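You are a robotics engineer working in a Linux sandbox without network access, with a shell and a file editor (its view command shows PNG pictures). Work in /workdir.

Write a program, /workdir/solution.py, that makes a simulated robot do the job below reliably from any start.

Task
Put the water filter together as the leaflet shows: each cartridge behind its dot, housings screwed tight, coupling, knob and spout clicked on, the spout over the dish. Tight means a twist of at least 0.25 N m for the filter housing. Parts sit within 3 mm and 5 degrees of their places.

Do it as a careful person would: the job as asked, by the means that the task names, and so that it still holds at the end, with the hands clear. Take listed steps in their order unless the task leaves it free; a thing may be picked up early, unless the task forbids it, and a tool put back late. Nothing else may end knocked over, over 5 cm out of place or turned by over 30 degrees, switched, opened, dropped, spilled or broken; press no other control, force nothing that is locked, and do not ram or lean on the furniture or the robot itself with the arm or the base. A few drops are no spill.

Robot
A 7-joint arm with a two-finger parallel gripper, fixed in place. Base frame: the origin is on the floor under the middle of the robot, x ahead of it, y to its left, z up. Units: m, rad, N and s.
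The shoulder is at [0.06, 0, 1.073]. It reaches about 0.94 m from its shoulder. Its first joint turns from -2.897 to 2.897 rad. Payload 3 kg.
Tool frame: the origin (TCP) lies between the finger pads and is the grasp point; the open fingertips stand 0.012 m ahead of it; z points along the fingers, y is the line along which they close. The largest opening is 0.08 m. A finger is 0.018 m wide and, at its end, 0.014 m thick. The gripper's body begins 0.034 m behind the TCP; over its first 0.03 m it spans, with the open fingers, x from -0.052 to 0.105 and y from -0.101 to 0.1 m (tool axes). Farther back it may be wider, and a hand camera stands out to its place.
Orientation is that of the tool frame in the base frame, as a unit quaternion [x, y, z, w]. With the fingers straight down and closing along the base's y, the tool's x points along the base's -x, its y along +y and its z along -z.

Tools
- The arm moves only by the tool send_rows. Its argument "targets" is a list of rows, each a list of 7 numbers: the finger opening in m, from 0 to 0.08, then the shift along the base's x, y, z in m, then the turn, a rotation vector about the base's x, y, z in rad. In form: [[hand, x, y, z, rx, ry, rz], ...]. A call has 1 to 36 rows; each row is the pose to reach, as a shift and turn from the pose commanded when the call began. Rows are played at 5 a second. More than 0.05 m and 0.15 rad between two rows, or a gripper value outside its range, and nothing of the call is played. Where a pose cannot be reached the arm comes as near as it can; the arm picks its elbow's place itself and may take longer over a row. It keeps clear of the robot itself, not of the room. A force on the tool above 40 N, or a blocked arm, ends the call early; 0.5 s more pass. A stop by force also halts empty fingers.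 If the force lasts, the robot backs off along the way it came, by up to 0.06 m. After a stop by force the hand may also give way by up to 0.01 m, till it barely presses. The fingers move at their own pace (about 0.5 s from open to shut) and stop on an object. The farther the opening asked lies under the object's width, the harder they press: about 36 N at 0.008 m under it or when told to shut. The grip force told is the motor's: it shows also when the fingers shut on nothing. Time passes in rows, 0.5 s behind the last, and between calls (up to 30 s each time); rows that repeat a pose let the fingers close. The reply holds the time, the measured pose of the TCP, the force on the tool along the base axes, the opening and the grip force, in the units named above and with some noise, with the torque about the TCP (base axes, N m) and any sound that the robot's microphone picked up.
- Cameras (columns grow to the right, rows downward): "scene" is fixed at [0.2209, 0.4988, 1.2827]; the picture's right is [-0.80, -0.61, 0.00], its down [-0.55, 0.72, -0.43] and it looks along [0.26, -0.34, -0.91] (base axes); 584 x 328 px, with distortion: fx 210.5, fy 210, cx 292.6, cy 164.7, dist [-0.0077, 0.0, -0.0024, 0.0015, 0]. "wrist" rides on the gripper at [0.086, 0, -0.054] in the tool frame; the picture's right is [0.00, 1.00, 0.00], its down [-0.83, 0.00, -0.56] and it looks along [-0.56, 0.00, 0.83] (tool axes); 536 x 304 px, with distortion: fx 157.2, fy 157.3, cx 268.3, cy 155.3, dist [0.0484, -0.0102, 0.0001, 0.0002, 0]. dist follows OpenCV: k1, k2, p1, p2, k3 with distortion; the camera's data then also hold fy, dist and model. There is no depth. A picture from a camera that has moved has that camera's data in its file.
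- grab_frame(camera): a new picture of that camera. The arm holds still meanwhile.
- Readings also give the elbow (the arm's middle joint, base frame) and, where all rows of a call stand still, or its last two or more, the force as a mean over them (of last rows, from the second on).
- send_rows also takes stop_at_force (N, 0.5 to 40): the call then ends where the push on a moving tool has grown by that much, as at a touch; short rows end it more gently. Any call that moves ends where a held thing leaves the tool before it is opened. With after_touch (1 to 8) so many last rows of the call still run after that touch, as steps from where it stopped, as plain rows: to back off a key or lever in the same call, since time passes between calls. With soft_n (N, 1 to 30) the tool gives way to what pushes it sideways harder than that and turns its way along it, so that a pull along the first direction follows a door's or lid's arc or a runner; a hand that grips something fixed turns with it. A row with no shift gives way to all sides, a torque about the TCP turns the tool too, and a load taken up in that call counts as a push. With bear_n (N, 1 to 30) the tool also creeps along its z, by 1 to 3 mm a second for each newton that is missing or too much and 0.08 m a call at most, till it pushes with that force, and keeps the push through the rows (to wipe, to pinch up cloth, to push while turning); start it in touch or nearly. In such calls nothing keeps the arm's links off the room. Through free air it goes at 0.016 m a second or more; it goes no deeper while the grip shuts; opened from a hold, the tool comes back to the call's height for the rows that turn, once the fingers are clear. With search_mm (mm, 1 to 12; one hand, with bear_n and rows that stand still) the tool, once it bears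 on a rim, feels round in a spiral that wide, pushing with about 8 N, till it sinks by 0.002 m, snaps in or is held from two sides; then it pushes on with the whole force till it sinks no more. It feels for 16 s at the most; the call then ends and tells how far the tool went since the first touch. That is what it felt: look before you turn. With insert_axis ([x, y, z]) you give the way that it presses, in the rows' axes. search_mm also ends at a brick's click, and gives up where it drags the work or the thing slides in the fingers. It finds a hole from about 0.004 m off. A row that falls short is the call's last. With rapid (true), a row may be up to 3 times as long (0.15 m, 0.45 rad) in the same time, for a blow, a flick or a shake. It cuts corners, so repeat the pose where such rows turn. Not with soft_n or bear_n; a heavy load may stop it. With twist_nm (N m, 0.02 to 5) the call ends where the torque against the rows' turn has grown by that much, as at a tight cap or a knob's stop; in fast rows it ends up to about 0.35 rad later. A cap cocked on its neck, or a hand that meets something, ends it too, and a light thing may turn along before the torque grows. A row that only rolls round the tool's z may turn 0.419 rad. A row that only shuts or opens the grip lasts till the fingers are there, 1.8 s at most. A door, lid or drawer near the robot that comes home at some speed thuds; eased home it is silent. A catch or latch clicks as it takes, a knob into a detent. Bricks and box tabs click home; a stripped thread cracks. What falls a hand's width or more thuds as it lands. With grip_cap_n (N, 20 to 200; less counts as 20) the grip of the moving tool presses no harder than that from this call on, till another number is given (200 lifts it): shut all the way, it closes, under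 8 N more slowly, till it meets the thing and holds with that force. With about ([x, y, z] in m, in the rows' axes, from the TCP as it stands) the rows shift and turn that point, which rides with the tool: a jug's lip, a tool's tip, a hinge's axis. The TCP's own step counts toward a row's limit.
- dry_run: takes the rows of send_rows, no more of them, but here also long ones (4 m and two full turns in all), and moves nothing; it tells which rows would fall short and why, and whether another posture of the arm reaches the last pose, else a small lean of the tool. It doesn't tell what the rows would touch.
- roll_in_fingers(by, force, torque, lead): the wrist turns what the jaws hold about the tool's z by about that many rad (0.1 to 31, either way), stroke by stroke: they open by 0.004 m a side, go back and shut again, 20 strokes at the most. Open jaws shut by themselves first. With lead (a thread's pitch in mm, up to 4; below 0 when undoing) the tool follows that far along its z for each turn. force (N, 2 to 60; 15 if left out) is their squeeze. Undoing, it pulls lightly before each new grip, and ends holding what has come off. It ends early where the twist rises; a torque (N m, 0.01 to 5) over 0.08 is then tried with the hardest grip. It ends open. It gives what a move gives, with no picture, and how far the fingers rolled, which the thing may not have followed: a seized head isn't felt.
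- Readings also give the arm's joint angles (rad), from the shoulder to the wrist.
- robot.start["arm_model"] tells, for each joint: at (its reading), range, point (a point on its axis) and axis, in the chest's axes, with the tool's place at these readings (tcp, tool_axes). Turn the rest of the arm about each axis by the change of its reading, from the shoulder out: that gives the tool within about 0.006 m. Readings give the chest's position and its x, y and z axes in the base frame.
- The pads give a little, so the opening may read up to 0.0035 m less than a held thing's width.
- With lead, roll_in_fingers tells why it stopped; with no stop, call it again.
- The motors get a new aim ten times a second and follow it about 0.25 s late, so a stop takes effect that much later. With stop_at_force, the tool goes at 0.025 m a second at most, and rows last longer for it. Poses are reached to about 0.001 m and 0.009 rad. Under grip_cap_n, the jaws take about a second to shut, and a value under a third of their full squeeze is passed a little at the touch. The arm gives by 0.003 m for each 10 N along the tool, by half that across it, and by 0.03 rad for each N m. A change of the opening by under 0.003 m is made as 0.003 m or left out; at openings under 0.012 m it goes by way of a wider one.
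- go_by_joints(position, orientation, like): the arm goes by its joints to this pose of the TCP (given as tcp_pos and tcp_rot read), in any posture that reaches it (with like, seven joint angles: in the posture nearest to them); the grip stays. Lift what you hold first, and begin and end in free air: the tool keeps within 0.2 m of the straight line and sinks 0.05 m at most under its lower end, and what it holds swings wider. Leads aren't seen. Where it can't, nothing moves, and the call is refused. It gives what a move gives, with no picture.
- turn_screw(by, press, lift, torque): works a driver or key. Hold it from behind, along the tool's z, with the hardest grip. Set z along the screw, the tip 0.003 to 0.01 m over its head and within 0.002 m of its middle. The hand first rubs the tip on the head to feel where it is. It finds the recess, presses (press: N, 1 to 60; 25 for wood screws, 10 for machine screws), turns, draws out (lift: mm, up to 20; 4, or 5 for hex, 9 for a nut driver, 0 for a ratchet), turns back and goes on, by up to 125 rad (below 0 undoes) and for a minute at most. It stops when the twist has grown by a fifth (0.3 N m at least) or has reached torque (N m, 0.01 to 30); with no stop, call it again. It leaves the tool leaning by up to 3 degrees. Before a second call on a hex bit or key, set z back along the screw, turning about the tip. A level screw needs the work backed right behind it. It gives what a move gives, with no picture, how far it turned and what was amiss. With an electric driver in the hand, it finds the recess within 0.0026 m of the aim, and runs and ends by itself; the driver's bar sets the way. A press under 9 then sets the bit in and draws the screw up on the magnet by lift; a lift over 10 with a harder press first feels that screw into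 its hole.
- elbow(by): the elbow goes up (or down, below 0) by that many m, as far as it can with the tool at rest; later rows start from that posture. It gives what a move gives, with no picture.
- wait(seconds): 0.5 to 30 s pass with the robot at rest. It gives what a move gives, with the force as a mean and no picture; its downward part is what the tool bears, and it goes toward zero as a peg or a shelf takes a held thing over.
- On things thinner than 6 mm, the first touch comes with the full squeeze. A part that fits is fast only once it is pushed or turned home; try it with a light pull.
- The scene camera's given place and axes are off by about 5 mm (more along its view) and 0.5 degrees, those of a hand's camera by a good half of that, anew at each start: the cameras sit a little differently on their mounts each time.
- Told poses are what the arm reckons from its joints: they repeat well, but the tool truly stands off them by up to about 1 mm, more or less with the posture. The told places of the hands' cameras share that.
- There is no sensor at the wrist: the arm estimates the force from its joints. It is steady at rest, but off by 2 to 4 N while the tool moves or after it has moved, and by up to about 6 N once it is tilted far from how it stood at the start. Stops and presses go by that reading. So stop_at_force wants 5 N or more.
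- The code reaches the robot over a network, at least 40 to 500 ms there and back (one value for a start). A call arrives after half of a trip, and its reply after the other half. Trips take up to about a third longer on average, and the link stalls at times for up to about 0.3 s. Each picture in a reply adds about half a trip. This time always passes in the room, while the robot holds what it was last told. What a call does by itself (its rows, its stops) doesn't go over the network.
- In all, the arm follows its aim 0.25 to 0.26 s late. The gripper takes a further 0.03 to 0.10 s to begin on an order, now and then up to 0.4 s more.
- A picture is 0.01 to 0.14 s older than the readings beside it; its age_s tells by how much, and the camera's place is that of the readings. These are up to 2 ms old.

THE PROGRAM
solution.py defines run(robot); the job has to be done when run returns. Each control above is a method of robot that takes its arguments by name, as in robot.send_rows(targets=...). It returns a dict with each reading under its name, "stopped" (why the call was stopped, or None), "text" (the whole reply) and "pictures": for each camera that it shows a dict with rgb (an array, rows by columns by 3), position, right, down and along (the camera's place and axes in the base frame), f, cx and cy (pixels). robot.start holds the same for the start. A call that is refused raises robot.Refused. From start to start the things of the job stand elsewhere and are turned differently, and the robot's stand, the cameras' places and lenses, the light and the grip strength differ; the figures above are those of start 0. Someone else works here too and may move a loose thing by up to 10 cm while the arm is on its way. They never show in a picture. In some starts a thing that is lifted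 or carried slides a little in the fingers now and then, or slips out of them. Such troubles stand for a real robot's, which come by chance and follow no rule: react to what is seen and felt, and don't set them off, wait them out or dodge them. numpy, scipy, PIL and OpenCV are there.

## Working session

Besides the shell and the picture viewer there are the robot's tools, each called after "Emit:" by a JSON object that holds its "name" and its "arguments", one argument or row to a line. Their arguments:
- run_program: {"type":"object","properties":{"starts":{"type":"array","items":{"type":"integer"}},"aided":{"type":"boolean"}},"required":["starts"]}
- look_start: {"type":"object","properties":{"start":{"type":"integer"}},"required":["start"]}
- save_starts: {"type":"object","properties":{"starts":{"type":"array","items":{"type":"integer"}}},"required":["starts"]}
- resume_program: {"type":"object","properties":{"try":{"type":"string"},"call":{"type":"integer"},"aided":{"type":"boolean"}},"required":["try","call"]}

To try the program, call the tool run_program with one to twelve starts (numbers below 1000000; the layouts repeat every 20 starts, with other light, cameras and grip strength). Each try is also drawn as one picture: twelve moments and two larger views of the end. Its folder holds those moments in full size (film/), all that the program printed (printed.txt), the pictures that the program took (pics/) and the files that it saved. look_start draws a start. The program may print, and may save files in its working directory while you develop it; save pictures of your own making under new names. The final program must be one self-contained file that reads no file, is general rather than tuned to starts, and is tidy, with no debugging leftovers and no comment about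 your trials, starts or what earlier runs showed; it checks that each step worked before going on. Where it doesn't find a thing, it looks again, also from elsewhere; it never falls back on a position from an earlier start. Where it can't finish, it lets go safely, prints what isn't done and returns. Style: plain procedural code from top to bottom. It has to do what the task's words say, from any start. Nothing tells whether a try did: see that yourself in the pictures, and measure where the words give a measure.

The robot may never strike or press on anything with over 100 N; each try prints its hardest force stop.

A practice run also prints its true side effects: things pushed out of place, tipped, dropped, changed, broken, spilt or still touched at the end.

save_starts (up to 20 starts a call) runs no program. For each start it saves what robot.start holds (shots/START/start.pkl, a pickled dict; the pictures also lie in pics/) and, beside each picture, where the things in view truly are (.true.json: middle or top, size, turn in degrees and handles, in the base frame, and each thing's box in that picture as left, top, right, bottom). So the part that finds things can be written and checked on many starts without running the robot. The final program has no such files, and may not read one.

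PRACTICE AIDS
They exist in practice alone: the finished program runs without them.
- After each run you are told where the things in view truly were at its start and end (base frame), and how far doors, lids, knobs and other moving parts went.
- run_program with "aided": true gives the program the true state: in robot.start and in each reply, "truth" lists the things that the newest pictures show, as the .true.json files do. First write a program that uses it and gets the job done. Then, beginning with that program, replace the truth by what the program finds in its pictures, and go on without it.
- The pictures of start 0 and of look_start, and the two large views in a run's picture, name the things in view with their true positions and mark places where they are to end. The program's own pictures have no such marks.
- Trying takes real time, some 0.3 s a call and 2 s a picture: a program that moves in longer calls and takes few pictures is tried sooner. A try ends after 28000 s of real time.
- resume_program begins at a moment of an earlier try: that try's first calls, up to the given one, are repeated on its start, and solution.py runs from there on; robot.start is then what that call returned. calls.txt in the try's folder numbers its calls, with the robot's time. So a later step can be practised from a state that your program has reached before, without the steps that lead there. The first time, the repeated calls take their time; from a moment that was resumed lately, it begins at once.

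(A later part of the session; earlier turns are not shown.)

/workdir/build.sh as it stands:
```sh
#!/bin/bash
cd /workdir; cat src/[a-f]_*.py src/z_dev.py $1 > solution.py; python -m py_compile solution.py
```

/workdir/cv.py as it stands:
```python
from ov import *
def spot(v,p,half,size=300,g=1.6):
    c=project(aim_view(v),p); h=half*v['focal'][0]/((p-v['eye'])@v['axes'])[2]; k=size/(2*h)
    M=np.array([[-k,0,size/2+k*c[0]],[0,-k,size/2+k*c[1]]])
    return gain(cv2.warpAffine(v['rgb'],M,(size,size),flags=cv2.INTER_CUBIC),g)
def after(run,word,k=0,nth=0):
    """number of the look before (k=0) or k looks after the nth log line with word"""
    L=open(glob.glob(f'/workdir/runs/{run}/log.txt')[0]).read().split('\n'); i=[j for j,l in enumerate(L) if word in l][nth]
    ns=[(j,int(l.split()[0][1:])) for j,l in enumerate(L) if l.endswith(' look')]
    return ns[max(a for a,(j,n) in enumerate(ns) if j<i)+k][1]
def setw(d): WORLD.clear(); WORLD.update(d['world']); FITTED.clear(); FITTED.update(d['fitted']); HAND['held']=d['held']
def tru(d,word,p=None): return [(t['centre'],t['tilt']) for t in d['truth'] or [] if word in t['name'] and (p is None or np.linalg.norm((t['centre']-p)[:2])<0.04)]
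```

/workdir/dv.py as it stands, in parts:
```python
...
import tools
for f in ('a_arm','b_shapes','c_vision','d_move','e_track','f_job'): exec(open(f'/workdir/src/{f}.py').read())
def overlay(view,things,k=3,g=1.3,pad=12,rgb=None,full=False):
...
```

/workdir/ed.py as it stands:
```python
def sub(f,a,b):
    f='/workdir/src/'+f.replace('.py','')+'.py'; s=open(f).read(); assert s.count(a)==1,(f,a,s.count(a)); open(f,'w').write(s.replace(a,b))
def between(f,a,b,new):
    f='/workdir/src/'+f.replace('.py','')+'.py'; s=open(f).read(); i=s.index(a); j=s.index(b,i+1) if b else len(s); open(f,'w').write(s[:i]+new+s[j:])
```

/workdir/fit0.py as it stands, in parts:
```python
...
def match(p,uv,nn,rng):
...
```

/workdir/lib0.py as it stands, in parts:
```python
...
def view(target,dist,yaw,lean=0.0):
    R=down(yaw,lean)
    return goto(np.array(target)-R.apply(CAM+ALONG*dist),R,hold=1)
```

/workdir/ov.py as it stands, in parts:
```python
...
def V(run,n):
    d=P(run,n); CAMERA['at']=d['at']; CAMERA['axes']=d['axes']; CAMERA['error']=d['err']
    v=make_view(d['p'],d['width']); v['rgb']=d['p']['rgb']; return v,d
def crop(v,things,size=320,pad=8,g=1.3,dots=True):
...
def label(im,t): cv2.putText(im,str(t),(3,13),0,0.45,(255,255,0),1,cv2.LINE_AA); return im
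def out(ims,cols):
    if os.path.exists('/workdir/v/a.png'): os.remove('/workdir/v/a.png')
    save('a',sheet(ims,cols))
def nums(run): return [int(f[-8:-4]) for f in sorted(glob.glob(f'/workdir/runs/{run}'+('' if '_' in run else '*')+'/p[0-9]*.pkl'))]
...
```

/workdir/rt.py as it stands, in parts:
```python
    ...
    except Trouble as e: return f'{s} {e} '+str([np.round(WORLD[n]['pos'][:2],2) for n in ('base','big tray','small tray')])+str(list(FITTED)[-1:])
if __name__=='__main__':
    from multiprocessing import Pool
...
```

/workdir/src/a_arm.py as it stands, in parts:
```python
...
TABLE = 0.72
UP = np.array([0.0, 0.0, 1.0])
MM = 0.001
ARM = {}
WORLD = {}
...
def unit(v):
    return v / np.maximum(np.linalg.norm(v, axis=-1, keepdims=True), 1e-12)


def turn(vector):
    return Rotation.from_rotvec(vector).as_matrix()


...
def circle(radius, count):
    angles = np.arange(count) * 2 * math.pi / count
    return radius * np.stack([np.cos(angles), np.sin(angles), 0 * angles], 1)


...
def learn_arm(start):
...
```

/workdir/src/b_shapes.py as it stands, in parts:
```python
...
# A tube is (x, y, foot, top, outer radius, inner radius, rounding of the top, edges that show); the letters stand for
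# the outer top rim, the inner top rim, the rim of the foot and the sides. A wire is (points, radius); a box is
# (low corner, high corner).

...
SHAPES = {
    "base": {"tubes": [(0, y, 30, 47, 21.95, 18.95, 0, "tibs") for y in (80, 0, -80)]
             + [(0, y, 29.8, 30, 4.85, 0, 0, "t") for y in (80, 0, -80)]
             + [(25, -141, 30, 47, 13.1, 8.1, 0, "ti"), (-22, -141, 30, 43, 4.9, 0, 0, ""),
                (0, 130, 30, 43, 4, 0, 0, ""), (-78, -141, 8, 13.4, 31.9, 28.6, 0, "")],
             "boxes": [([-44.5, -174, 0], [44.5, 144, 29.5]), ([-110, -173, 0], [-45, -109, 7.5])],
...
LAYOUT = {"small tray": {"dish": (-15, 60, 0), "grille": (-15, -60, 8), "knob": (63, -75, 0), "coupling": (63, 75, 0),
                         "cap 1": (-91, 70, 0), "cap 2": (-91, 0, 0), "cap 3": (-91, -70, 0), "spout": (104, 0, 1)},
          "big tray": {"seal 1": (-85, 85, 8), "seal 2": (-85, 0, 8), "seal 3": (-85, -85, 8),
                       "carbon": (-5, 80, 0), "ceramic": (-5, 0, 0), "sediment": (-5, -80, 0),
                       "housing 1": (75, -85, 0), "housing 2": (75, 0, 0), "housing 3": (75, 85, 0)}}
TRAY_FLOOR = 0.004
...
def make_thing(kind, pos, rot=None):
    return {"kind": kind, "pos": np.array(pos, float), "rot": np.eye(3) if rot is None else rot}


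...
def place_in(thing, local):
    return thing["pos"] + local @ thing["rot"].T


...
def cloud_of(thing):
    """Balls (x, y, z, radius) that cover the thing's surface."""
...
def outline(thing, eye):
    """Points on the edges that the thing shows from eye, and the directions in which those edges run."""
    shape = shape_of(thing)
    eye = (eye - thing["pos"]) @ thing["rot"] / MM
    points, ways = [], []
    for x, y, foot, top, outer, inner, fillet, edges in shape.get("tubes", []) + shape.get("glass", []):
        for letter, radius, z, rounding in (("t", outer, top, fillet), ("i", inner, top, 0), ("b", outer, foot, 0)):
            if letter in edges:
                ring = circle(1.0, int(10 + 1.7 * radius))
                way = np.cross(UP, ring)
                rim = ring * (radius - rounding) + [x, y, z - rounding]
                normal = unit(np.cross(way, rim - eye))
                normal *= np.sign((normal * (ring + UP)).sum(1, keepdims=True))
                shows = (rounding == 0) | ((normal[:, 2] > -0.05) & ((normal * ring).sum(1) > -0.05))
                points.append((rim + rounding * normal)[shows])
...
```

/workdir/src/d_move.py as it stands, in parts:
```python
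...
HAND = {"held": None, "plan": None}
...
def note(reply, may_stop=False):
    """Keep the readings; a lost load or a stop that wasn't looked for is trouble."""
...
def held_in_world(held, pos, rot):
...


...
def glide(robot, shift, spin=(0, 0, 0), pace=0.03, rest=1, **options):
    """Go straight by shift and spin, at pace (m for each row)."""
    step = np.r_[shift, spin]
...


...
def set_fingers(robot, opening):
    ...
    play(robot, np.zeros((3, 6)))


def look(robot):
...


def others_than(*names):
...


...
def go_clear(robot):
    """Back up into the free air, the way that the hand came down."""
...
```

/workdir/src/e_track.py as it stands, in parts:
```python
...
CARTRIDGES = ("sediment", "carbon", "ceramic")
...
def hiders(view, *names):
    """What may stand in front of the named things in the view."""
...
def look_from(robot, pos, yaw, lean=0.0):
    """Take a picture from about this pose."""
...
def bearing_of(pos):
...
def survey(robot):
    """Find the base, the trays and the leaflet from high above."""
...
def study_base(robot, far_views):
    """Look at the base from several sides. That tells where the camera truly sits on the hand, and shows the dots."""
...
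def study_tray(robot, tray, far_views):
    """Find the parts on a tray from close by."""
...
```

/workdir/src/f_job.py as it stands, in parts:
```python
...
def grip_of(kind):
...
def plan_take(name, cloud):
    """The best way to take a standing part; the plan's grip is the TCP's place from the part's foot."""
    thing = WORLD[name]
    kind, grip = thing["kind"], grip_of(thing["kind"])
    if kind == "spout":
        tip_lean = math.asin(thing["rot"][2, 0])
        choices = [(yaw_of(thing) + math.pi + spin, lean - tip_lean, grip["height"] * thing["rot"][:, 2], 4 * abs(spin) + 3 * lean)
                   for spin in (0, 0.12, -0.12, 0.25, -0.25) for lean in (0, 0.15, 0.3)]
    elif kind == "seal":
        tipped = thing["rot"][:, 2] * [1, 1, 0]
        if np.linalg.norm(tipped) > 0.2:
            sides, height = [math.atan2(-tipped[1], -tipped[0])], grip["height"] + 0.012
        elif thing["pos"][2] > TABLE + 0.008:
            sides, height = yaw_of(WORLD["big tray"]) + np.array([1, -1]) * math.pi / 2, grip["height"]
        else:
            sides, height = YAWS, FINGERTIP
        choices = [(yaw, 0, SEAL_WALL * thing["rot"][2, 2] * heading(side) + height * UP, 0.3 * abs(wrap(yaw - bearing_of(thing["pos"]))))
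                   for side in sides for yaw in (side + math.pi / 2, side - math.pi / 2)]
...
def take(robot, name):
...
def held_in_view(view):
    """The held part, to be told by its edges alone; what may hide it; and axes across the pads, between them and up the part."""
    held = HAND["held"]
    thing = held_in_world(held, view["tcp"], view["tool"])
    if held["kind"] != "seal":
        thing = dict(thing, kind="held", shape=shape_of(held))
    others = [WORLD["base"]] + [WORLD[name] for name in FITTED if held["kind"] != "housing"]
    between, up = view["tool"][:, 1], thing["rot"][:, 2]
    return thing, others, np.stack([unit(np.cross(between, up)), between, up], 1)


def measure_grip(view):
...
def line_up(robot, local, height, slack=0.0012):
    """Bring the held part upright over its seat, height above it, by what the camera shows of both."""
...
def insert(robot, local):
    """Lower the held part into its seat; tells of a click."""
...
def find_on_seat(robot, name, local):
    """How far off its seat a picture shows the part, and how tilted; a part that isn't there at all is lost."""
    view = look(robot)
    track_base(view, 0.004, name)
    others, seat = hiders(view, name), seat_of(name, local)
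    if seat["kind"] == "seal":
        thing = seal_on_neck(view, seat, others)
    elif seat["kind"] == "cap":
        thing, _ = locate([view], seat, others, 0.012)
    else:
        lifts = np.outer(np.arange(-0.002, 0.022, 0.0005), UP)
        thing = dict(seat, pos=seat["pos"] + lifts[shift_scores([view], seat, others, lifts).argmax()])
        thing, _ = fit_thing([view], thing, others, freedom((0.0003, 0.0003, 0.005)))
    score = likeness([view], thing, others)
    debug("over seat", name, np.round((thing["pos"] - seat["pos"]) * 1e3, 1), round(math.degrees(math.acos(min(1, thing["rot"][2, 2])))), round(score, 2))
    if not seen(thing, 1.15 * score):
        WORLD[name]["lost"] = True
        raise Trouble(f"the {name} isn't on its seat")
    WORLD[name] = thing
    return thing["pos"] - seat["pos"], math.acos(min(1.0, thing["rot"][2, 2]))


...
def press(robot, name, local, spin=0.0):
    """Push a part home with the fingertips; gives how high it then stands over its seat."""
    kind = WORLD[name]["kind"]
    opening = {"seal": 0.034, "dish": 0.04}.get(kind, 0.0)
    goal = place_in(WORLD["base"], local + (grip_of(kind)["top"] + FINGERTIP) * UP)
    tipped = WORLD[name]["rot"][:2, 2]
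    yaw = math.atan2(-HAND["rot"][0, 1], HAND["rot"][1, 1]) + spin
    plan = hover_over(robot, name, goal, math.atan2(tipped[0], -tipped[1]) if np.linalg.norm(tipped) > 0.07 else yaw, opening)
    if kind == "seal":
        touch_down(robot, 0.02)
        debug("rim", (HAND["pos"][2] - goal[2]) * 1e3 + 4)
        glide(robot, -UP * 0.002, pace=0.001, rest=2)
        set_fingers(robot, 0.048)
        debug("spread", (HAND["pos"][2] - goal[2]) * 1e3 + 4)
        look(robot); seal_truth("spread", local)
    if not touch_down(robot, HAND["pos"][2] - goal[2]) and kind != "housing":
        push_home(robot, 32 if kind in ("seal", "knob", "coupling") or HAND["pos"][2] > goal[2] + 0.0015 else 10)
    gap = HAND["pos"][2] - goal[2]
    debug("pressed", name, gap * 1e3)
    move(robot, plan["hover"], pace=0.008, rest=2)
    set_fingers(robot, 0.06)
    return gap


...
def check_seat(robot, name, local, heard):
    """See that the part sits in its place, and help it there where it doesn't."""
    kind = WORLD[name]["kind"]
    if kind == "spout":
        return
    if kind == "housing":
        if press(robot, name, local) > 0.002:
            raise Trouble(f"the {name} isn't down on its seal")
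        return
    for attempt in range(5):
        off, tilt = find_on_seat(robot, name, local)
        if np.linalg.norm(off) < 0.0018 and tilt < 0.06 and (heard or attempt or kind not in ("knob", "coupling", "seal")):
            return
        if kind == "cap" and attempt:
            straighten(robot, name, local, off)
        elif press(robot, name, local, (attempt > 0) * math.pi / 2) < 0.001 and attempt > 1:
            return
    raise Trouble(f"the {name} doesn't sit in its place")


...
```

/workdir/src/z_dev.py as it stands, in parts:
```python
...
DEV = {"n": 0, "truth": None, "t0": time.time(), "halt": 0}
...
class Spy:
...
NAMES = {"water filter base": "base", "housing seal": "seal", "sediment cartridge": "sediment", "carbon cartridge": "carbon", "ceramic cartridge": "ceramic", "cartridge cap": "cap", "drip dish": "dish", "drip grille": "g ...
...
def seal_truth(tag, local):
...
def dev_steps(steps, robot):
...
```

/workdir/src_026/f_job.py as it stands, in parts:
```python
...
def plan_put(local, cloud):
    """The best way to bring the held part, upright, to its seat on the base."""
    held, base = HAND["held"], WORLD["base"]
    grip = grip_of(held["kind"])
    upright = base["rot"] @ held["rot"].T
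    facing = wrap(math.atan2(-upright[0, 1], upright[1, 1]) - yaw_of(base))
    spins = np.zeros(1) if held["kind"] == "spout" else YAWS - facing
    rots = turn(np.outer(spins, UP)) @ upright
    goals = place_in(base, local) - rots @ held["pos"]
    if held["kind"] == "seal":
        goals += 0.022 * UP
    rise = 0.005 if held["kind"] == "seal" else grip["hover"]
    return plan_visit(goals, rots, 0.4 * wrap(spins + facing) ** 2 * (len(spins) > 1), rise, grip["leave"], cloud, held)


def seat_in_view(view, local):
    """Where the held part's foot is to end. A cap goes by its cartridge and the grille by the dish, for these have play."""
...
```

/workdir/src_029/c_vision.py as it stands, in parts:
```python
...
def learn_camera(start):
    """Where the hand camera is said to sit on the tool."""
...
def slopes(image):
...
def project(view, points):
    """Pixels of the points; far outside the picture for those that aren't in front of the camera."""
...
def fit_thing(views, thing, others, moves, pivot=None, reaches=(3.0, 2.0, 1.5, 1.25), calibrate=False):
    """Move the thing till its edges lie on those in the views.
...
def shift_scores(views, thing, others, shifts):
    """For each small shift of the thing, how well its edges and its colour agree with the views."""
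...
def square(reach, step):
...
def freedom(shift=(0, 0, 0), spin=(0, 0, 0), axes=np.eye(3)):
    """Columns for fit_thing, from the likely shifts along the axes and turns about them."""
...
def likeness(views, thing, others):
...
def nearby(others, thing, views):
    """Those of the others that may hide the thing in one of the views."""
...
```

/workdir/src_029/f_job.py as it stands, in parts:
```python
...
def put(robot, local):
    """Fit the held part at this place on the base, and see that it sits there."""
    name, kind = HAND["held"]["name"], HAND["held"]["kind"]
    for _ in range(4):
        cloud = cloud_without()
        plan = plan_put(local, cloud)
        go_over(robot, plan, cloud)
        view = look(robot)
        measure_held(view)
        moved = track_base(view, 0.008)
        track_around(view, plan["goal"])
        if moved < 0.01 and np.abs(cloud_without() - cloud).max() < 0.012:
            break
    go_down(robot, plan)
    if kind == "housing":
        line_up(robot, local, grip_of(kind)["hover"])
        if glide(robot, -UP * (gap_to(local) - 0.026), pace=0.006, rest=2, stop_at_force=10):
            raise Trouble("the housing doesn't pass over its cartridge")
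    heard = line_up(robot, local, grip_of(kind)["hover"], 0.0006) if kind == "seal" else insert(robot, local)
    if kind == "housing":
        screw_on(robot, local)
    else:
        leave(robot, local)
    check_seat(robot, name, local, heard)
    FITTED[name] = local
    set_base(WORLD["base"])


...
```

View /workdir/v/a.png

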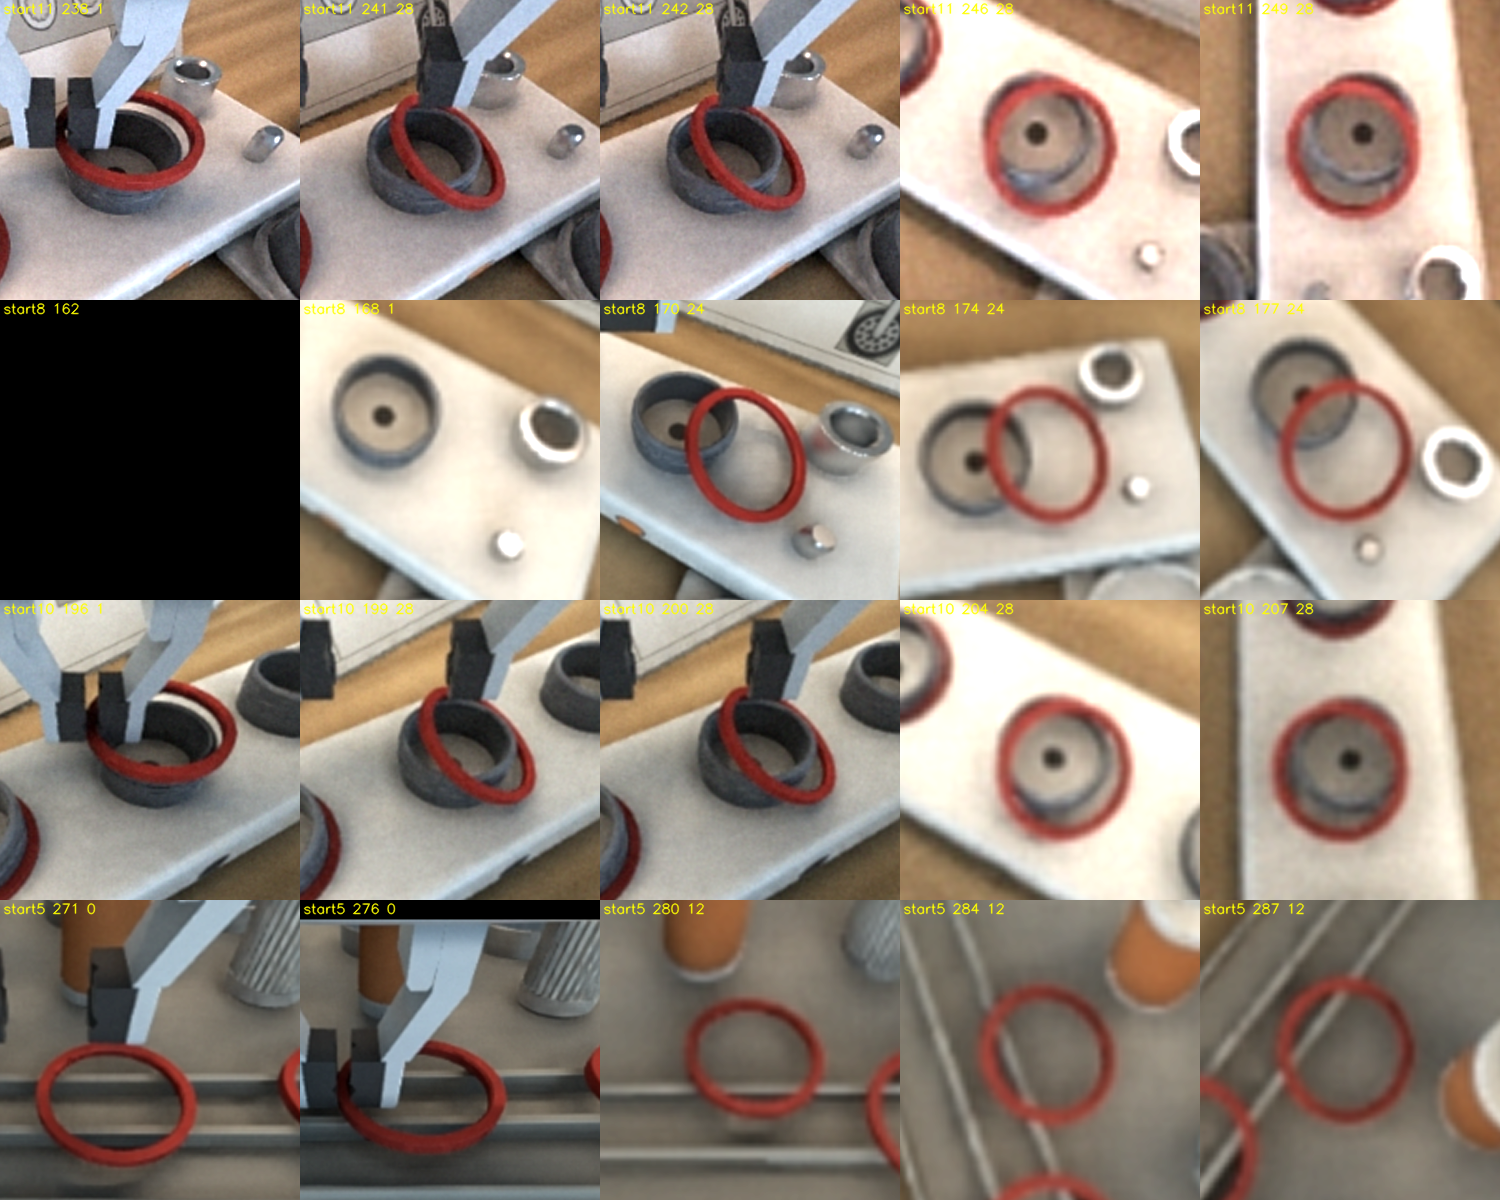

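```bash
cd /workdir && cat > t.py <<'E'
from ed import *
# settle the seal experiment
sub('f_job','''    if held["kind"] != "seal":
        set_fingers(robot, HAND["width"] + 0.0045)
        glide(robot, UP * (0.002 if grip["top"] > 0.05 else 0.008), pace=0.002)
    elif DEV["variant"] < 2:
        set_fingers(robot, HAND["width"] + 0.0033)
        look(robot); seal_truth("narrow", local)
''','''    if held["kind"] == "seal":
        set_fingers(robot, HAND["width"] + 0.0033)
        set_fingers(robot, HAND["width"] + 0.004)
    else:
        set_fingers(robot, HAND["width"] + 0.0045)
        glide(robot, UP * (0.002 if grip["top"] > 0.05 else 0.008), pace=0.002)
''')
between('f_job','''    if kind == "seal":
        DEV["variant"]''','''    if kind == "housing":
        screw_on''','''    heard = line_up(robot, local, grip_of(kind)["hover"], 0.0006) if kind == "seal" else insert(robot, local)
''')
sub('f_job','''        debug("spread", (HAND["pos"][2] - goal[2]) * 1e3 + 4)
        look(robot); seal_truth("spread", local)
''','')
sub('b_shapes','''the outer top rim, the inner top rim, the rim of the foot and the sides. A wire is (points, radius); a box is
# (low corner, high corner).''','''the outer and inner rims of the top (t, i) and of the foot (b, u), and the sides (s). A wire is (points, radius);
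# a box is (low corner, high corner).''')
sub('b_shapes','''("b", outer, foot, 0)):''','''("b", outer, foot, 0),
                                            ("u", inner, foot, 0)):''')
s=open('src/e_track.py').read()
new='''

# ---------------------------------------------------------------- finding a part that has fallen

# The tilts (rad) in which a part may come to rest.
LYING, OVERTURNED = math.pi / 2, math.pi
TILTS = {"seal": (0, 0.25, 0.5), "dish": (0, 0.25, OVERTURNED), "grille": (0, 0.25, OVERTURNED), "spout": (LYING, -LYING),
         "knob": (0, LYING, OVERTURNED), "cap": (0, LYING, OVERTURNED), "coupling": (0, LYING, OVERTURNED)}
TUMBLING = freedom((0.005, 0.005, 0.005), (0.08, 0.08, 0.15))


def floor_at(spots):
    """The height of the table, a tray's floor or the base's top under each spot."""
    floor = np.full(len(spots), TABLE)
    for tray in LAYOUT:
        floor[np.abs(((spots - WORLD[tray]["pos"]) @ WORLD[tray]["rot"])[:, :2]).max(1) < 0.123] += TRAY_FLOOR
    local = (spots - WORLD["base"]["pos"]) @ WORLD["base"]["rot"] / MM
    for low, high in SHAPES["base"]["boxes"]:
        floor[((local > low) & (local < high))[:, :2].all(1)] = TABLE + high[2] * MM
    return floor


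def middle_of(thing):
    balls = cloud_of(thing)[:, :3]
    return (balls.min(0) + balls.max(0)) / 2


def lowest_of(thing):
    balls = cloud_of(thing)
    return (balls[:, 2] - balls[:, 3]).min()


def rest_poses(kind):
    """The part in each pose of rest, on a floor through the origin."""
    poses = []
    for tilt in TILTS.get(kind, (0, LYING)):
        count = 1 if abs(math.sin(tilt)) < 0.1 else 36 if kind in ("spout", "housing") + CARTRIDGES else 10
        for yaw in np.arange(count) * 2 * math.pi / count:
            thing = make_thing(kind, np.zeros(3), turn(UP * yaw) @ turn([tilt, 0, 0]))
            foot = -np.r_[middle_of(thing)[:2], lowest_of(thing)]
            lifts = (0, 0.008, 0.016) if tilt == 0 and kind in ("seal", "grille") else (0,)
            poses += [dict(thing, pos=foot + lift * UP) for lift in lifts]
    return poses


def blurred_view(view, others, blur):
    """The view blurred, so that near misses count, and with the other things blotted out."""
    free = np.ones(view["level"].shape, np.float32)
    for other in others:
        if other["kind"] not in ("base", "tray") and "lost" not in other:
            balls = cloud_of(other)
            sizes = (balls[:, 3] + 0.007) * view["focal"][0] / ((balls[:, :3] - view["eye"]) @ view["axes"][:, 2]).clip(0.05)
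            for (x, y), size in zip(project(view, balls[:, :3]), sizes):
                cv2.circle(free, (round(x), round(y)), round(size), 0.0, -1)
    image = cv2.GaussianBlur(view["image"], (0, 0), blur)
    return dict(view, crisp=[slope * free[:, :, None] for slope in slopes(image - 0.8 * cv2.GaussianBlur(image, (0, 0), 5.0))],
                tints={tint: cv2.GaussianBlur(level * free, (0, 0), blur) for tint, level in view["tints"].items()})


def search_poses(views, name, spot, reach, step):
    """Look for a part in any pose within reach of the spot; gives the best match and its likeness."""
    blurred = [blurred_view(view, others_than(name), 1.2) for view in views]
    tile, poses = square(8 * step, step), rest_poses(WORLD[name]["kind"])
    found = []
    for middle in square(reach, 17 * step) + spot * [1, 1, 0]:
        shifts = tile + np.outer(floor_at(middle + tile) - TABLE, UP)
        for pose in poses:
            there = dict(pose, pos=pose["pos"] + middle + TABLE * UP)
            scores = shift_scores(blurred, there, [], shifts)
            found.append((scores.max(), dict(there, pos=there["pos"] + shifts[scores.argmax()])))
    found.sort(key=lambda match: -match[0])
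    others, fits = hiders(views[0], name), []
    for _, guess in found[:16]:
        near = nearby(others, guess, views)
        thing, _ = fit_thing(views, guess, near, TUMBLING, middle_of(guess), (4, 3, 2, 1.5, 1.25))
        fits.append((thing, likeness(views, thing, near)))
    return max(fits, key=lambda fit: fit[1])
'''
open('src/e_track.py','w').write(s+new)
E
python t.py && cat > fd.py <<'E'
from cv import *
import time
def debug(*a): pass
def tilt(t): return round(math.degrees(math.acos(np.clip(t['rot'][2,2],-1,1))))
def case(r,ns,name,spot,reach=0.1,step=0.006):
    vd=[V(r,n) for n in ns]; setw(vd[-1][1]); views=[v for v,d in vd]
    t0=time.time(); th,sc=search_poses(views,name,np.array(spot) if spot is not None else middle_of(WORLD[name]),reach,step)
    k=th['kind']; T=[t for v,d in vd for t in tru(d,k,middle_of(th))][:1]
    print(r,name,np.round(middle_of(th),3),tilt(th),'%.2f'%sc,T,'%.0fs'%(time.time()-t0)); return th,views
if __name__=='__main__':
    ims=[]
    for r,w,name,k in (('030_start11',"isn't on its seat",'seal 3',2),('030_start8','slipped','seal 3',2),('029_start10',"isn't on its seat",'seal 2',2),('029_start5','slipped','seal 2',2),('029_start8','spout slipped','spout',2)):
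        N=nums(r); i=N.index(after(r,w,0))
        th,views=case(r,N[i+k:i+k+3],name,None)
        ims+=[crop(v,[th],250,15) for v in views[:2]]
    out(ims,5)
E
python fd.py
```

```text
030_start11 seal 3 [0.458 0.176 0.765] 31 0.51 [([0.458, 0.177, 0.764], 28)] 3s
030_start8 seal 3 [0.514 0.393 0.764] 25 0.36 [([0.515, 0.394, 0.763], 24)] 3s
029_start10 seal 2 [0.479 0.155 0.765] 31 0.34 [([0.479, 0.157, 0.764], 28)] 4s
029_start5 seal 2 [0.275 0.461 0.734] 12 0.36 [([0.275, 0.461, 0.731], 12)] 4s
029_start8 spout [0.603 0.137 0.733] 89 0.43 [] 11s
```

View /workdir/v/a.png

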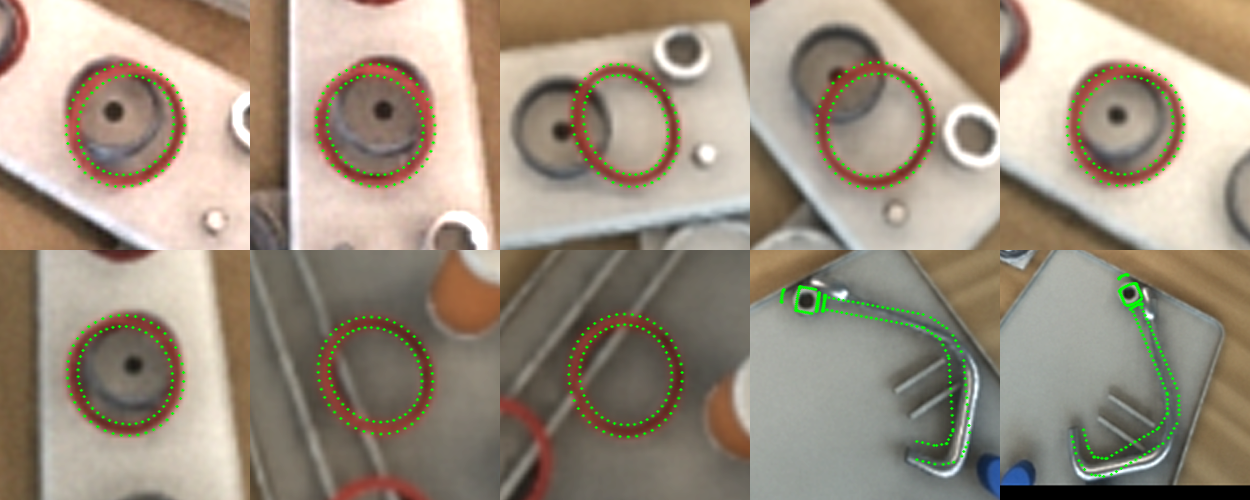

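```bash
cd /workdir && cat > exp_drop.py <<'E'

def look_round(robot, spot, height, lean):
    out = (spot - ARM["point"][0]) * [1, 1, 0]
    over = ARM["point"][0] * [1, 1, 0] + unit(out) * np.clip(np.linalg.norm(out), 0.33, 0.74) + height * UP
    return [look_from(robot, over, bearing_of(spot) + spin, lean) for spin in (0.0, 1.0, -1.0)]

def run(robot):
    robot = Spy(robot)
    learn_arm(robot.start); learn_camera(robot.start); note(robot.start); HAND["opening"] = 0.08
    far_views = survey(robot)
    study_base(robot, far_views); study_tray(robot, "big tray", far_views); study_tray(robot, "small tray", far_views)
    dev_steps([], robot)
    rng = np.random.default_rng(DEV["layout"])
    for name in ["knob", "coupling", "dish", "grille", "cap 1", "cap 2", "spout", "sediment", "carbon", "housing 1", "ceramic", "housing 2"]:
        debug("=====", name)
        try:
            take(robot, name)
            kind = HAND["held"]["kind"]
            goal = place_in(WORLD["base"], np.array([-0.06 * rng.random(), rng.uniform(-0.14, 0.12), 0]))
            go_clear(robot)
            way = (goal - HAND["pos"]) * [1, 1, 0]; part = rng.choice([0, 0.35, 0.55, 0.75, 1.0]); n = max(2, int(np.linalg.norm(way) * max(part, 0.1) / 0.04))
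            rows = [[0.0, *(way * part * (i + 1) / n).tolist(), 0, 0, 0] for i in range(n)]
            rows += [[0.08, *(way * part * (n + 1) / n).tolist(), 0, 0, 0]] * 8
            held, HAND["held"], HAND["opening"] = HAND["held"], None, 0.08
            note(robot.send_rows(targets=rows)); robot.wait(seconds=2)
            WORLD[name] = dict(held_in_world(held, HAND["pos"], HAND["rot"]), lost=True)
            spot = middle_of(WORLD[name]); WORLD[name]["pos"][2] = TABLE
            debug("DROP", name, part, spot)
            views = look_round(robot, spot, 1.0, -0.15)
            thing, score = search_poses(views, name, spot, 0.2, 0.006)
            mid = middle_of(thing)
            known = [middle_of(o) for o in others_than(name) if o["kind"] == kind]
            ts = [t for t in DEV["truth"] or [] if NAMES.get(t["name"], "") == kind and all(np.linalg.norm(t["centre"] - k) > 0.015 for k in known)]
            debug("FAR", name, mid, round(math.degrees(math.acos(thing["rot"][2, 2]))), score, [(t["centre"], t["tilt"]) for t in ts])
            if ts and ts[0]["centre"][2] < 0.7:
                del WORLD[name]; continue
            if ts and np.linalg.norm(mid - ts[0]["centre"]) > 0.02:
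                mid = np.array(ts[0]["centre"])
            else:
                WORLD[name] = thing
            views = look_round(robot, mid, mid[2] + (0.15 if grip_of(kind)["top"] > 0.05 else 0.085), 0.0)
            thing, score = search_poses(views, name, mid, 0, 0.003)
            debug("NEAR", name, middle_of(thing), round(math.degrees(math.acos(thing["rot"][2, 2]))), score)
            WORLD[name] = thing
        except Trouble as t:
            debug("TROUBLE", t)
            if HAND["held"]: HAND["held"] = None; set_fingers(robot, 0.08)
    go_clear(robot)
E
./build.sh exp_drop.py
```

```text
(no output)
```

Emit:
{"name": "run_program", "arguments": {
  "starts": [0,2,14,15],
  "aided": true
}}

```text
start 0: the program crashed; ended at 693 s after 344 calls; force stops 0; side effects: filter core0 is still touched; picture: runs/031_start0/film.png
truly, at the start (base frame, m): water filter base middle [0.464, 0.142, 0.744], turned -86.0 degrees; housing seal middle [0.297, 0.552, 0.734], turned -2.0 degrees; sediment cartridge middle [0.371, 0.384, 0.775], turned -2.0 degrees; cartridge cap middle [0.318, -0.104, 0.733], turned -5.0 degrees; housing seal middle [0.294, 0.467, 0.734], turned -2.0 degrees; carbon cartridge middle [0.376, 0.544, 0.775], turned -2.0 degrees; cartridge cap middle [0.312, -0.174, 0.733], turned -5.0 degrees; housing seal middle [0.291, 0.382, 0.734], turned -2.0 degrees; ceramic cartridge middle [0.374, 0.464, 0.775], turned -2.0 degrees; cartridge cap middle [0.306, -0.243, 0.733], turned -5.0 degrees; drip dish middle [0.392, -0.12, 0.733], turned -5.0 degrees; drip grille middle [0.382, -0.24, 0.736], turned -5.0 degrees; filter housing middle [0.457, 0.546, 0.79], turned -2.0 degrees; filter housing middle [0.453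, 0.461, 0.79], turned -2.0 degrees; filter housing middle [0.45, 0.376, 0.79], turned -2.0 degrees; inlet coupling middle [0.471, -0.112, 0.738], turned -5.0 degrees
truly, at the end (base frame, m): water filter base middle [0.464, 0.142, 0.744], turned -86.0 degrees; housing seal middle [0.297, 0.552, 0.734], turned -2.0 degrees; sediment cartridge middle [0.371, 0.385, 0.981], turned -2.0 degrees; cartridge cap middle [0.414, -0.045, 0.734], turned -10.0 degrees; housing seal middle [0.294, 0.467, 0.734], turned -2.0 degrees; carbon cartridge middle [0.376, 0.544, 0.775], turned -2.0 degrees; cartridge cap middle [0.49, 0.236, 0.759], turned 126.0 degrees; housing seal middle [0.291, 0.382, 0.734], turned -2.0 degrees; ceramic cartridge middle [0.374, 0.464, 0.775], turned -2.0 degrees; drip dish middle [0.355, 0.198, 0.729], turned -177.0 degrees; drip grille middle [0.291, 0.132, 0.724], turned -168.0 degrees; filter housing middle [0.457, 0.546, 0.79], turned -2.0 degrees; filter housing middle [0.453, 0.461, 0.79], turned -2.0 degrees; filter housing middle [0.45, 0.376, 0.79], turned -2.0 degrees; inlet coupling middle [0.475, -0.11, 0.738], turned -7.0 degrees; tap knob middle [0.431, -0.154, 0.736], turned -169.0 degrees
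Traceback (most recent call last):
  File "solution.py", line 1825, in run
    note(robot.send_rows(targets=rows)); robot.wait(seconds=2)
         ~~~~~~~~~~~~~~~^^^^^^^^^^^^^^
  File "solution.py", line 1768, in call
    r = getattr(s.r, name)(**kw); s.calls += 1
Refused: row 1 steps farther than a row can; nothing moved

start 2: the program ran to its end; ended at 1111 s after 526 calls; force stops 0; side effects: filter spout was dropped, not set down; filter housing2 was dropped, not set down; filter core1 was dropped, not set down; filter housing1 was dropped, not set down; filter core2 was dropped, not set down; picture: runs/031_start2/film.png
truly, at the start (base frame, m): water filter base middle [0.551, 0.141, 0.744], turned -88.0 degrees; housing seal middle [0.358, 0.56, 0.734], turned 1.0 degrees; sediment cartridge middle [0.441, 0.397, 0.775], turned 1.0 degrees; cartridge cap middle [0.341, -0.095, 0.733], turned 0.0 degrees; housing seal middle [0.36, 0.475, 0.734], turned 1.0 degrees; carbon cartridge middle [0.439, 0.557, 0.775], turned 1.0 degrees; cartridge cap middle [0.341, -0.165, 0.733], turned 0.0 degrees; housing seal middle [0.361, 0.391, 0.734], turned 1.0 degrees; ceramic cartridge middle [0.44, 0.477, 0.775], turned 1.0 degrees; cartridge cap middle [0.341, -0.235, 0.733], turned 0.0 degrees; drip dish middle [0.417, -0.105, 0.733], turned 0.0 degrees; drip grille middle [0.417, -0.225, 0.736], turned 0.0 degrees; filter housing middle [0.518, 0.563, 0.79], turned 1.0 degrees; filter housing middle [0.52, 0.478, 0.79], turned 1.0 degrees; filter housing middle [0.521, 0.393, 0.79], turned 1.0 degrees; inlet coupling middle [0.495, -0.09, 0.738], turned 0.0 degrees
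truly, at the end (base frame, m):

start 14: the program ran to its end; ended at 903 s after 505 calls; force stops 0; side effects: filter core2 was dropped, not set down; filter housing1 was dropped, not set down; filter housing2 was dropped, not set down; filter core1 was dropped, not set down; filter spout was dropped, not set down; picture: runs/031_start14/film.png
truly, at the start (base frame, m): water filter base middle [0.547, 0.14, 0.744], turned -90.0 degrees; housing seal middle [0.342, 0.582, 0.734], turned 3.0 degrees; sediment cartridge middle [0.429, 0.42, 0.775], turned 3.0 degrees; cartridge cap middle [0.371, -0.119, 0.733], turned -12.0 degrees; housing seal middle [0.346, 0.497, 0.734], turned 3.0 degrees; carbon cartridge middle [0.422, 0.58, 0.775], turned 3.0 degrees; cartridge cap middle [0.356, -0.187, 0.733], turned -12.0 degrees; housing seal middle [0.35, 0.412, 0.734], turned 3.0 degrees; ceramic cartridge middle [0.426, 0.5, 0.775], turned 3.0 degrees; cartridge cap middle [0.341, -0.255, 0.733], turned -12.0 degrees; drip dish middle [0.443, -0.145, 0.733], turned -12.0 degrees; drip grille middle [0.417, -0.262, 0.736], turned -12.0 degrees; filter housing middle [0.502, 0.589, 0.79], turned 3.0 degrees; filter housing middle [0.506, 0.504, 0.79], turned 3.0 degrees; filter housing middle [0.509, 0.419, 0.79], turned 3.0 degrees; inlet coupling middle [0.523, -0.147, 0.738], turned -12.0 degrees
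truly, at the end (base frame, m): water filter base middle [0.547, 0.14, 0.744], turned -90.0 degrees; housing seal middle [0.342, 0.582, 0.734], turned 3.0 degrees; sediment cartridge middle [0.462, 0.298, 0.737], turned -5.0 degrees; cartridge cap middle [0.421, 0.27, 0.729], turned 176.0 degrees; housing seal middle [0.346, 0.497, 0.734], turned 3.0 degrees; carbon cartridge middle [0.502, 0.233, 0.738], turned -12.0 degrees; cartridge cap middle [0.355, -0.187, 0.733], turned -12.0 degrees; housing seal middle [0.35, 0.412, 0.734], turned 3.0 degrees; ceramic cartridge middle [0.519, 0.367, 0.747], turned -12.0 degrees; cartridge cap middle [0.341, -0.255, 0.733], turned -12.0 degrees; drip dish middle [0.477, -0.145, 0.733], turned -13.0 degrees; drip grille middle [0.413, -0.26, 0.736], turned -15.0 degrees; filter housing middle [0.502, 0.589, 0.79], turned 3.0 degrees; filter housing middle [0.506, 0.504, 0.79], turned 3.0 degrees; filter housing middle [0.333, 0.147, 0.754], turned -67.0 degrees; inlet coupling middle [0.441, 0.097, 0.73], turned 111.0 degrees

start 15: the program crashed; ended at 170 s after 108 calls; force stops 0; side effects: filter inlet is still touched; picture: runs/031_start15/film.png
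truly, at the start (base frame, m): water filter base middle [0.565, 0.154, 0.744], turned -82.0 degrees; housing seal middle [0.401, 0.566, 0.734], turned -1.0 degrees; sediment cartridge middle [0.477, 0.4, 0.775], turned -1.0 degrees; cartridge cap middle [0.388, -0.119, 0.733], turned 0.0 degrees; housing seal middle [0.399, 0.481, 0.734], turned -1.0 degrees; carbon cartridge middle [0.48, 0.559, 0.775], turned -1.0 degrees; cartridge cap middle [0.388, -0.189, 0.733], turned 0.0 degrees; housing seal middle [0.397, 0.396, 0.734], turned -1.0 degrees; ceramic cartridge middle [0.479, 0.48, 0.775], turned -1.0 degrees; cartridge cap middle [0.387, -0.259, 0.733], turned 0.0 degrees; drip dish middle [0.464, -0.129, 0.733], turned 0.0 degrees; drip grille middle [0.463, -0.249, 0.736], turned 0.0 degrees; filter housing middle [0.561, 0.563, 0.79], turned -1.0 degrees; filter housing middle [0.559, 0.478, 0.79], turned -1.0 degrees; filter housing middle [0.557, 0.393, 0.79], turned -1.0 degrees; inlet coupling middle [0.542, -0.115, 0.738], turned 0.0 degrees
truly, at the end (base frame, m): water filter base middle [0.565, 0.154, 0.744], turned -82.0 degrees; housing seal middle [0.401, 0.566, 0.734], turned -1.0 degrees; sediment cartridge middle [0.477, 0.4, 0.775], turned -1.0 degrees; cartridge cap middle [0.388, -0.119, 0.733], turned 0.0 degrees; housing seal middle [0.399, 0.481, 0.734], turned -1.0 degrees; carbon cartridge middle [0.48, 0.559, 0.775], turned -1.0 degrees; cartridge cap middle [0.388, -0.189, 0.733], turned 0.0 degrees; housing seal middle [0.397, 0.396, 0.734], turned -1.0 degrees; ceramic cartridge middle [0.479, 0.48, 0.775], turned -1.0 degrees; cartridge cap middle [0.387, -0.259, 0.733], turned 0.0 degrees; drip dish middle [0.464,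 -0.129, 0.733], turned 0.0 degrees; drip grille middle [0.463, -0.249, 0.736], turned 0.0 degrees; filter housing middle [0.561, 0.563, 0.79], turned -1.0 degrees; filter housing middle [0.559, 0.478, 0.79], turned -1.0 degrees; filter housing middle [0.557, 0.393, 0.79], turned -1.0 degrees; inlet coupling middle [0.541, -0.114, 0.95], turned 0.0 degrees
Traceback (most recent call last):
  File "solution.py", line 1825, in run
    note(robot.send_rows(targets=rows)); robot.wait(seconds=2)
         ~~~~~~~~~~~~~~~^^^^^^^^^^^^^^
  File "solution.py", line 1768, in call
    r = getattr(s.r, name)(**kw); s.calls += 1
Refused: row 1 steps farther than a row can; nothing moved
```

```bash
cd /workdir
for s in 0 2 14 15; do echo "--- $s"; grep -hE "^    (DROP|FAR|NEAR|TROUBLE)" runs/031_start$s/log.txt | sed 's/^ *//; s/0\.\([0-9][0-9][0-9]\)[0-9]*/.\1/g; s/, /,/g; s/^\(FAR\|NEAR\) [a-z]*\( [0-9]\)\? \[/\1 [/' | tr '\n' ' ' | sed 's/DROP /\n/g'; echo; done
```

```text
--- 0

knob 0.35 [.459,-.100,.949] FAR [.431,-.152,.735] 179 .705 [] NEAR [.431,-.153,.734] 179 .648 
coupling 0 [.473,-.111,.949] FAR [.471,-.111,.739] 1 .719 [([.472,-.112,.738],0)] NEAR [.471,-.110,.738] 0 .741 
dish 1 [.443,.216,.947] FAR [.355,.198,.728] 176 .525 [([.355,.198,.729],180)] NEAR [.354,.199,.728] 176 .446 
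grille 0.75 [.445,.171,.941] FAR [.495,.159,.758] 15 .428 [([.291,.132,.724],180)] NEAR [.290,.133,.724] 0 .512 
cap 1 0.35 [.390,-.039,.945] FAR [.412,-.046,.736] 94 .603 [([.414,-.045,.734],86)] NEAR [.413,-.045,.732] 94 .669 
cap 2 1 [.505,.246,.942] FAR [.490,.238,.759] 175 .789 [([0.49,.236,.759],180)] NEAR [.490,.238,.760] 1 .784 
spout 0 [.453,-.185,1.0181] FAR [.436,-.150,.737] 87 .521 [] NEAR [.429,-.130,.737] 91 .472 
--- 2

knob 0.55 [.545,-.012,.948] FAR [.504,-.085,.732] 175 .500 [] NEAR [.505,-.081,.738] 87 .503 
coupling 1 [.594,.215,.949] FAR [.588,.193,.764] 1 .719 [([.589,.195,.764],0)] NEAR [.588,.194,.762] 0 .726 
dish 1 [.566,.099,.948] FAR [.492,.144,.725] 175 .501 [([.441,-.081,.948],0)] NEAR [.467,-.057,.739] 14 .099 
grille 0 [.441,-.251,.942] FAR [.435,-.247,.734] 16 .244 [([.417,-.225,.736],0)] NEAR [.435,-.247,.733] 24 .423 
cap 1 0.75 [.533,.030,.947] FAR [.408,-.023,.726] 175 .772 [([.341,-.095,.733],0)] NEAR [.323,-0.07,.735] 90 .055 
cap 2 0.55 [.473,.012,.943] FAR [.409,-.022,.730] 1 .768 [([.341,-.095,.733],0),([.341,-.165,.733],0)] NEAR [.326,-.107,.736] 89 .052 
spout 1 [.504,.308,1.0177] FAR [.571,.144,.756] 88 .392 [] NEAR [.578,.162,.765] 93 .295 TROUBLE the sediment isn't to be found 
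carbon 0.75 [.540,.144,.984] FAR [.418,.241,.736] 88 .504 [([.419,.243,.738],90)] NEAR [.419,.241,.736] 89 .624 
housing 1 0.75 [.560,.162,1.0021] FAR [.468,.181,.744] 89 .441 [([.466,0.18,.746],90)] NEAR [.468,.181,.745] 90 .438 
ceramic 1 [.549,.052,.984] FAR [.448,.075,.735] 90 .485 [([.453,.076,.738],90)] NEAR [.467,.076,.736] 90 .421 
housing 2 0.55 [.525,.242,1.0025] FAR [.428,.032,.751] 89 .394 [([0.52,.478,1.002],0)] NEAR [.491,.503,.748] 94 .210 
--- 14

knob 0 [.489,-.293,.948] FAR [.454,-.284,.738] 0 .481 [] NEAR [.454,-.284,.740] 87 .549 
coupling 0.75 [.526,.139,.949] FAR [.412,.166,.731] 91 .552 [([.413,.165,0.73],90)] NEAR [.411,.166,.729] 90 .583 
dish 0 [.476,-.143,.948] FAR [.478,-.144,.734] 11 .497 [([.477,-.145,.733],0)] NEAR [.476,-.144,.733] 1 .616 TROUBLE the fingers met something on the way to the grille 
cap 1 0.75 [.528,.126,.943] FAR [.436,.237,.729] 3 .761 [([.436,.238,.729],0)] NEAR [.435,.237,.729] 1 .719 
cap 2 0 [.354,-.186,.943] FAR [.354,-.187,.733] 1 .713 [([.356,-.187,.733],0)] NEAR [.355,-.187,.733] 2 .719 
spout 0.75 [.495,.078,1.0175] FAR [.440,.127,.732] 93 .505 [] NEAR [.440,.119,.731] 90 .520 
sediment 0.75 [.534,.116,.984] FAR [.574,.272,.755] 88 .428 [([.478,.232,.738],90)] NEAR [.491,.231,.737] 91 .644 
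carbon 0.75 [.504,.172,.984] FAR [.462,.310,.737] 90 .603 [([.494,.238,.738],90)] NEAR [.490,.226,.737] 90 .501 
housing 1 1 [.562,.202,1.0013] FAR [.481,.015,.752] 90 .341 [([.333,.147,.754],82)] NEAR [.330,.142,.751] 81 .440 
ceramic 0.55 [.513,.284,.984] FAR [.518,.359,.739] 92 .480 [([.519,.367,.747],79)] NEAR [.518,.369,.745] 79 .582 
housing 2 0 [.504,.502,1.0022] FAR [.504,.502,0.79] 1 0.54 [([.506,.504,0.79],0)] NEAR [.504,.503,.789] 0 .524 
--- 15

knob 0.35 [.542,-.045,.948] FAR [.539,-.027,.732] 172 .688 [] NEAR [.538,-.026,.737] 89 .481 
```

```bash
cd /workdir && cat > cases.py <<'E'
from cv import *
import re
def cases():
    o=[]
    for r in ('031_start0','031_start2','031_start14','031_start15'):
        L=open(f'runs/{r}/log.txt').read().split('\n'); looks=[]
        for l in L:
            if l.endswith(' look'): looks.append(int(l.split()[0][1:]))
            m=re.match(r' +(DROP|FAR|NEAR) ([a-z]+(?: [123](?= [\[01]))?) (?:[\d.]+ )?(\[[^]]*\])',l)
            if m:
                k,name,p=m.groups(); p=np.array(eval(p))
                if k=='DROP': c=dict(r=r,name=name if name.split()[0] in('cap','housing') else name.split()[0],spot=p)
                elif k=='FAR': c.update(far=looks[-3:],pf=p)
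                else: c.update(near=looks[-3:],pn=p); o.append(c)
    return o
E
cat > t.py <<'E'
from cases import *
ims=[]
for c in cases():
    k=c['name'].split()[0]
    if k in('knob','cap','coupling','dish','grille') and not (c['r']=='031_start2' and k in('dish','cap')):
        for n in c['near'][:2]:
            v,d=V(c['r'],n); ims.append(label(spot(v,c['pn'],0.04 if k in('dish','grille') else 0.028,185,1.5),f"{c['r'][9:]} {c['name']}"))
out(ims,8)
E
python t.py
```

```text
(no output)
```

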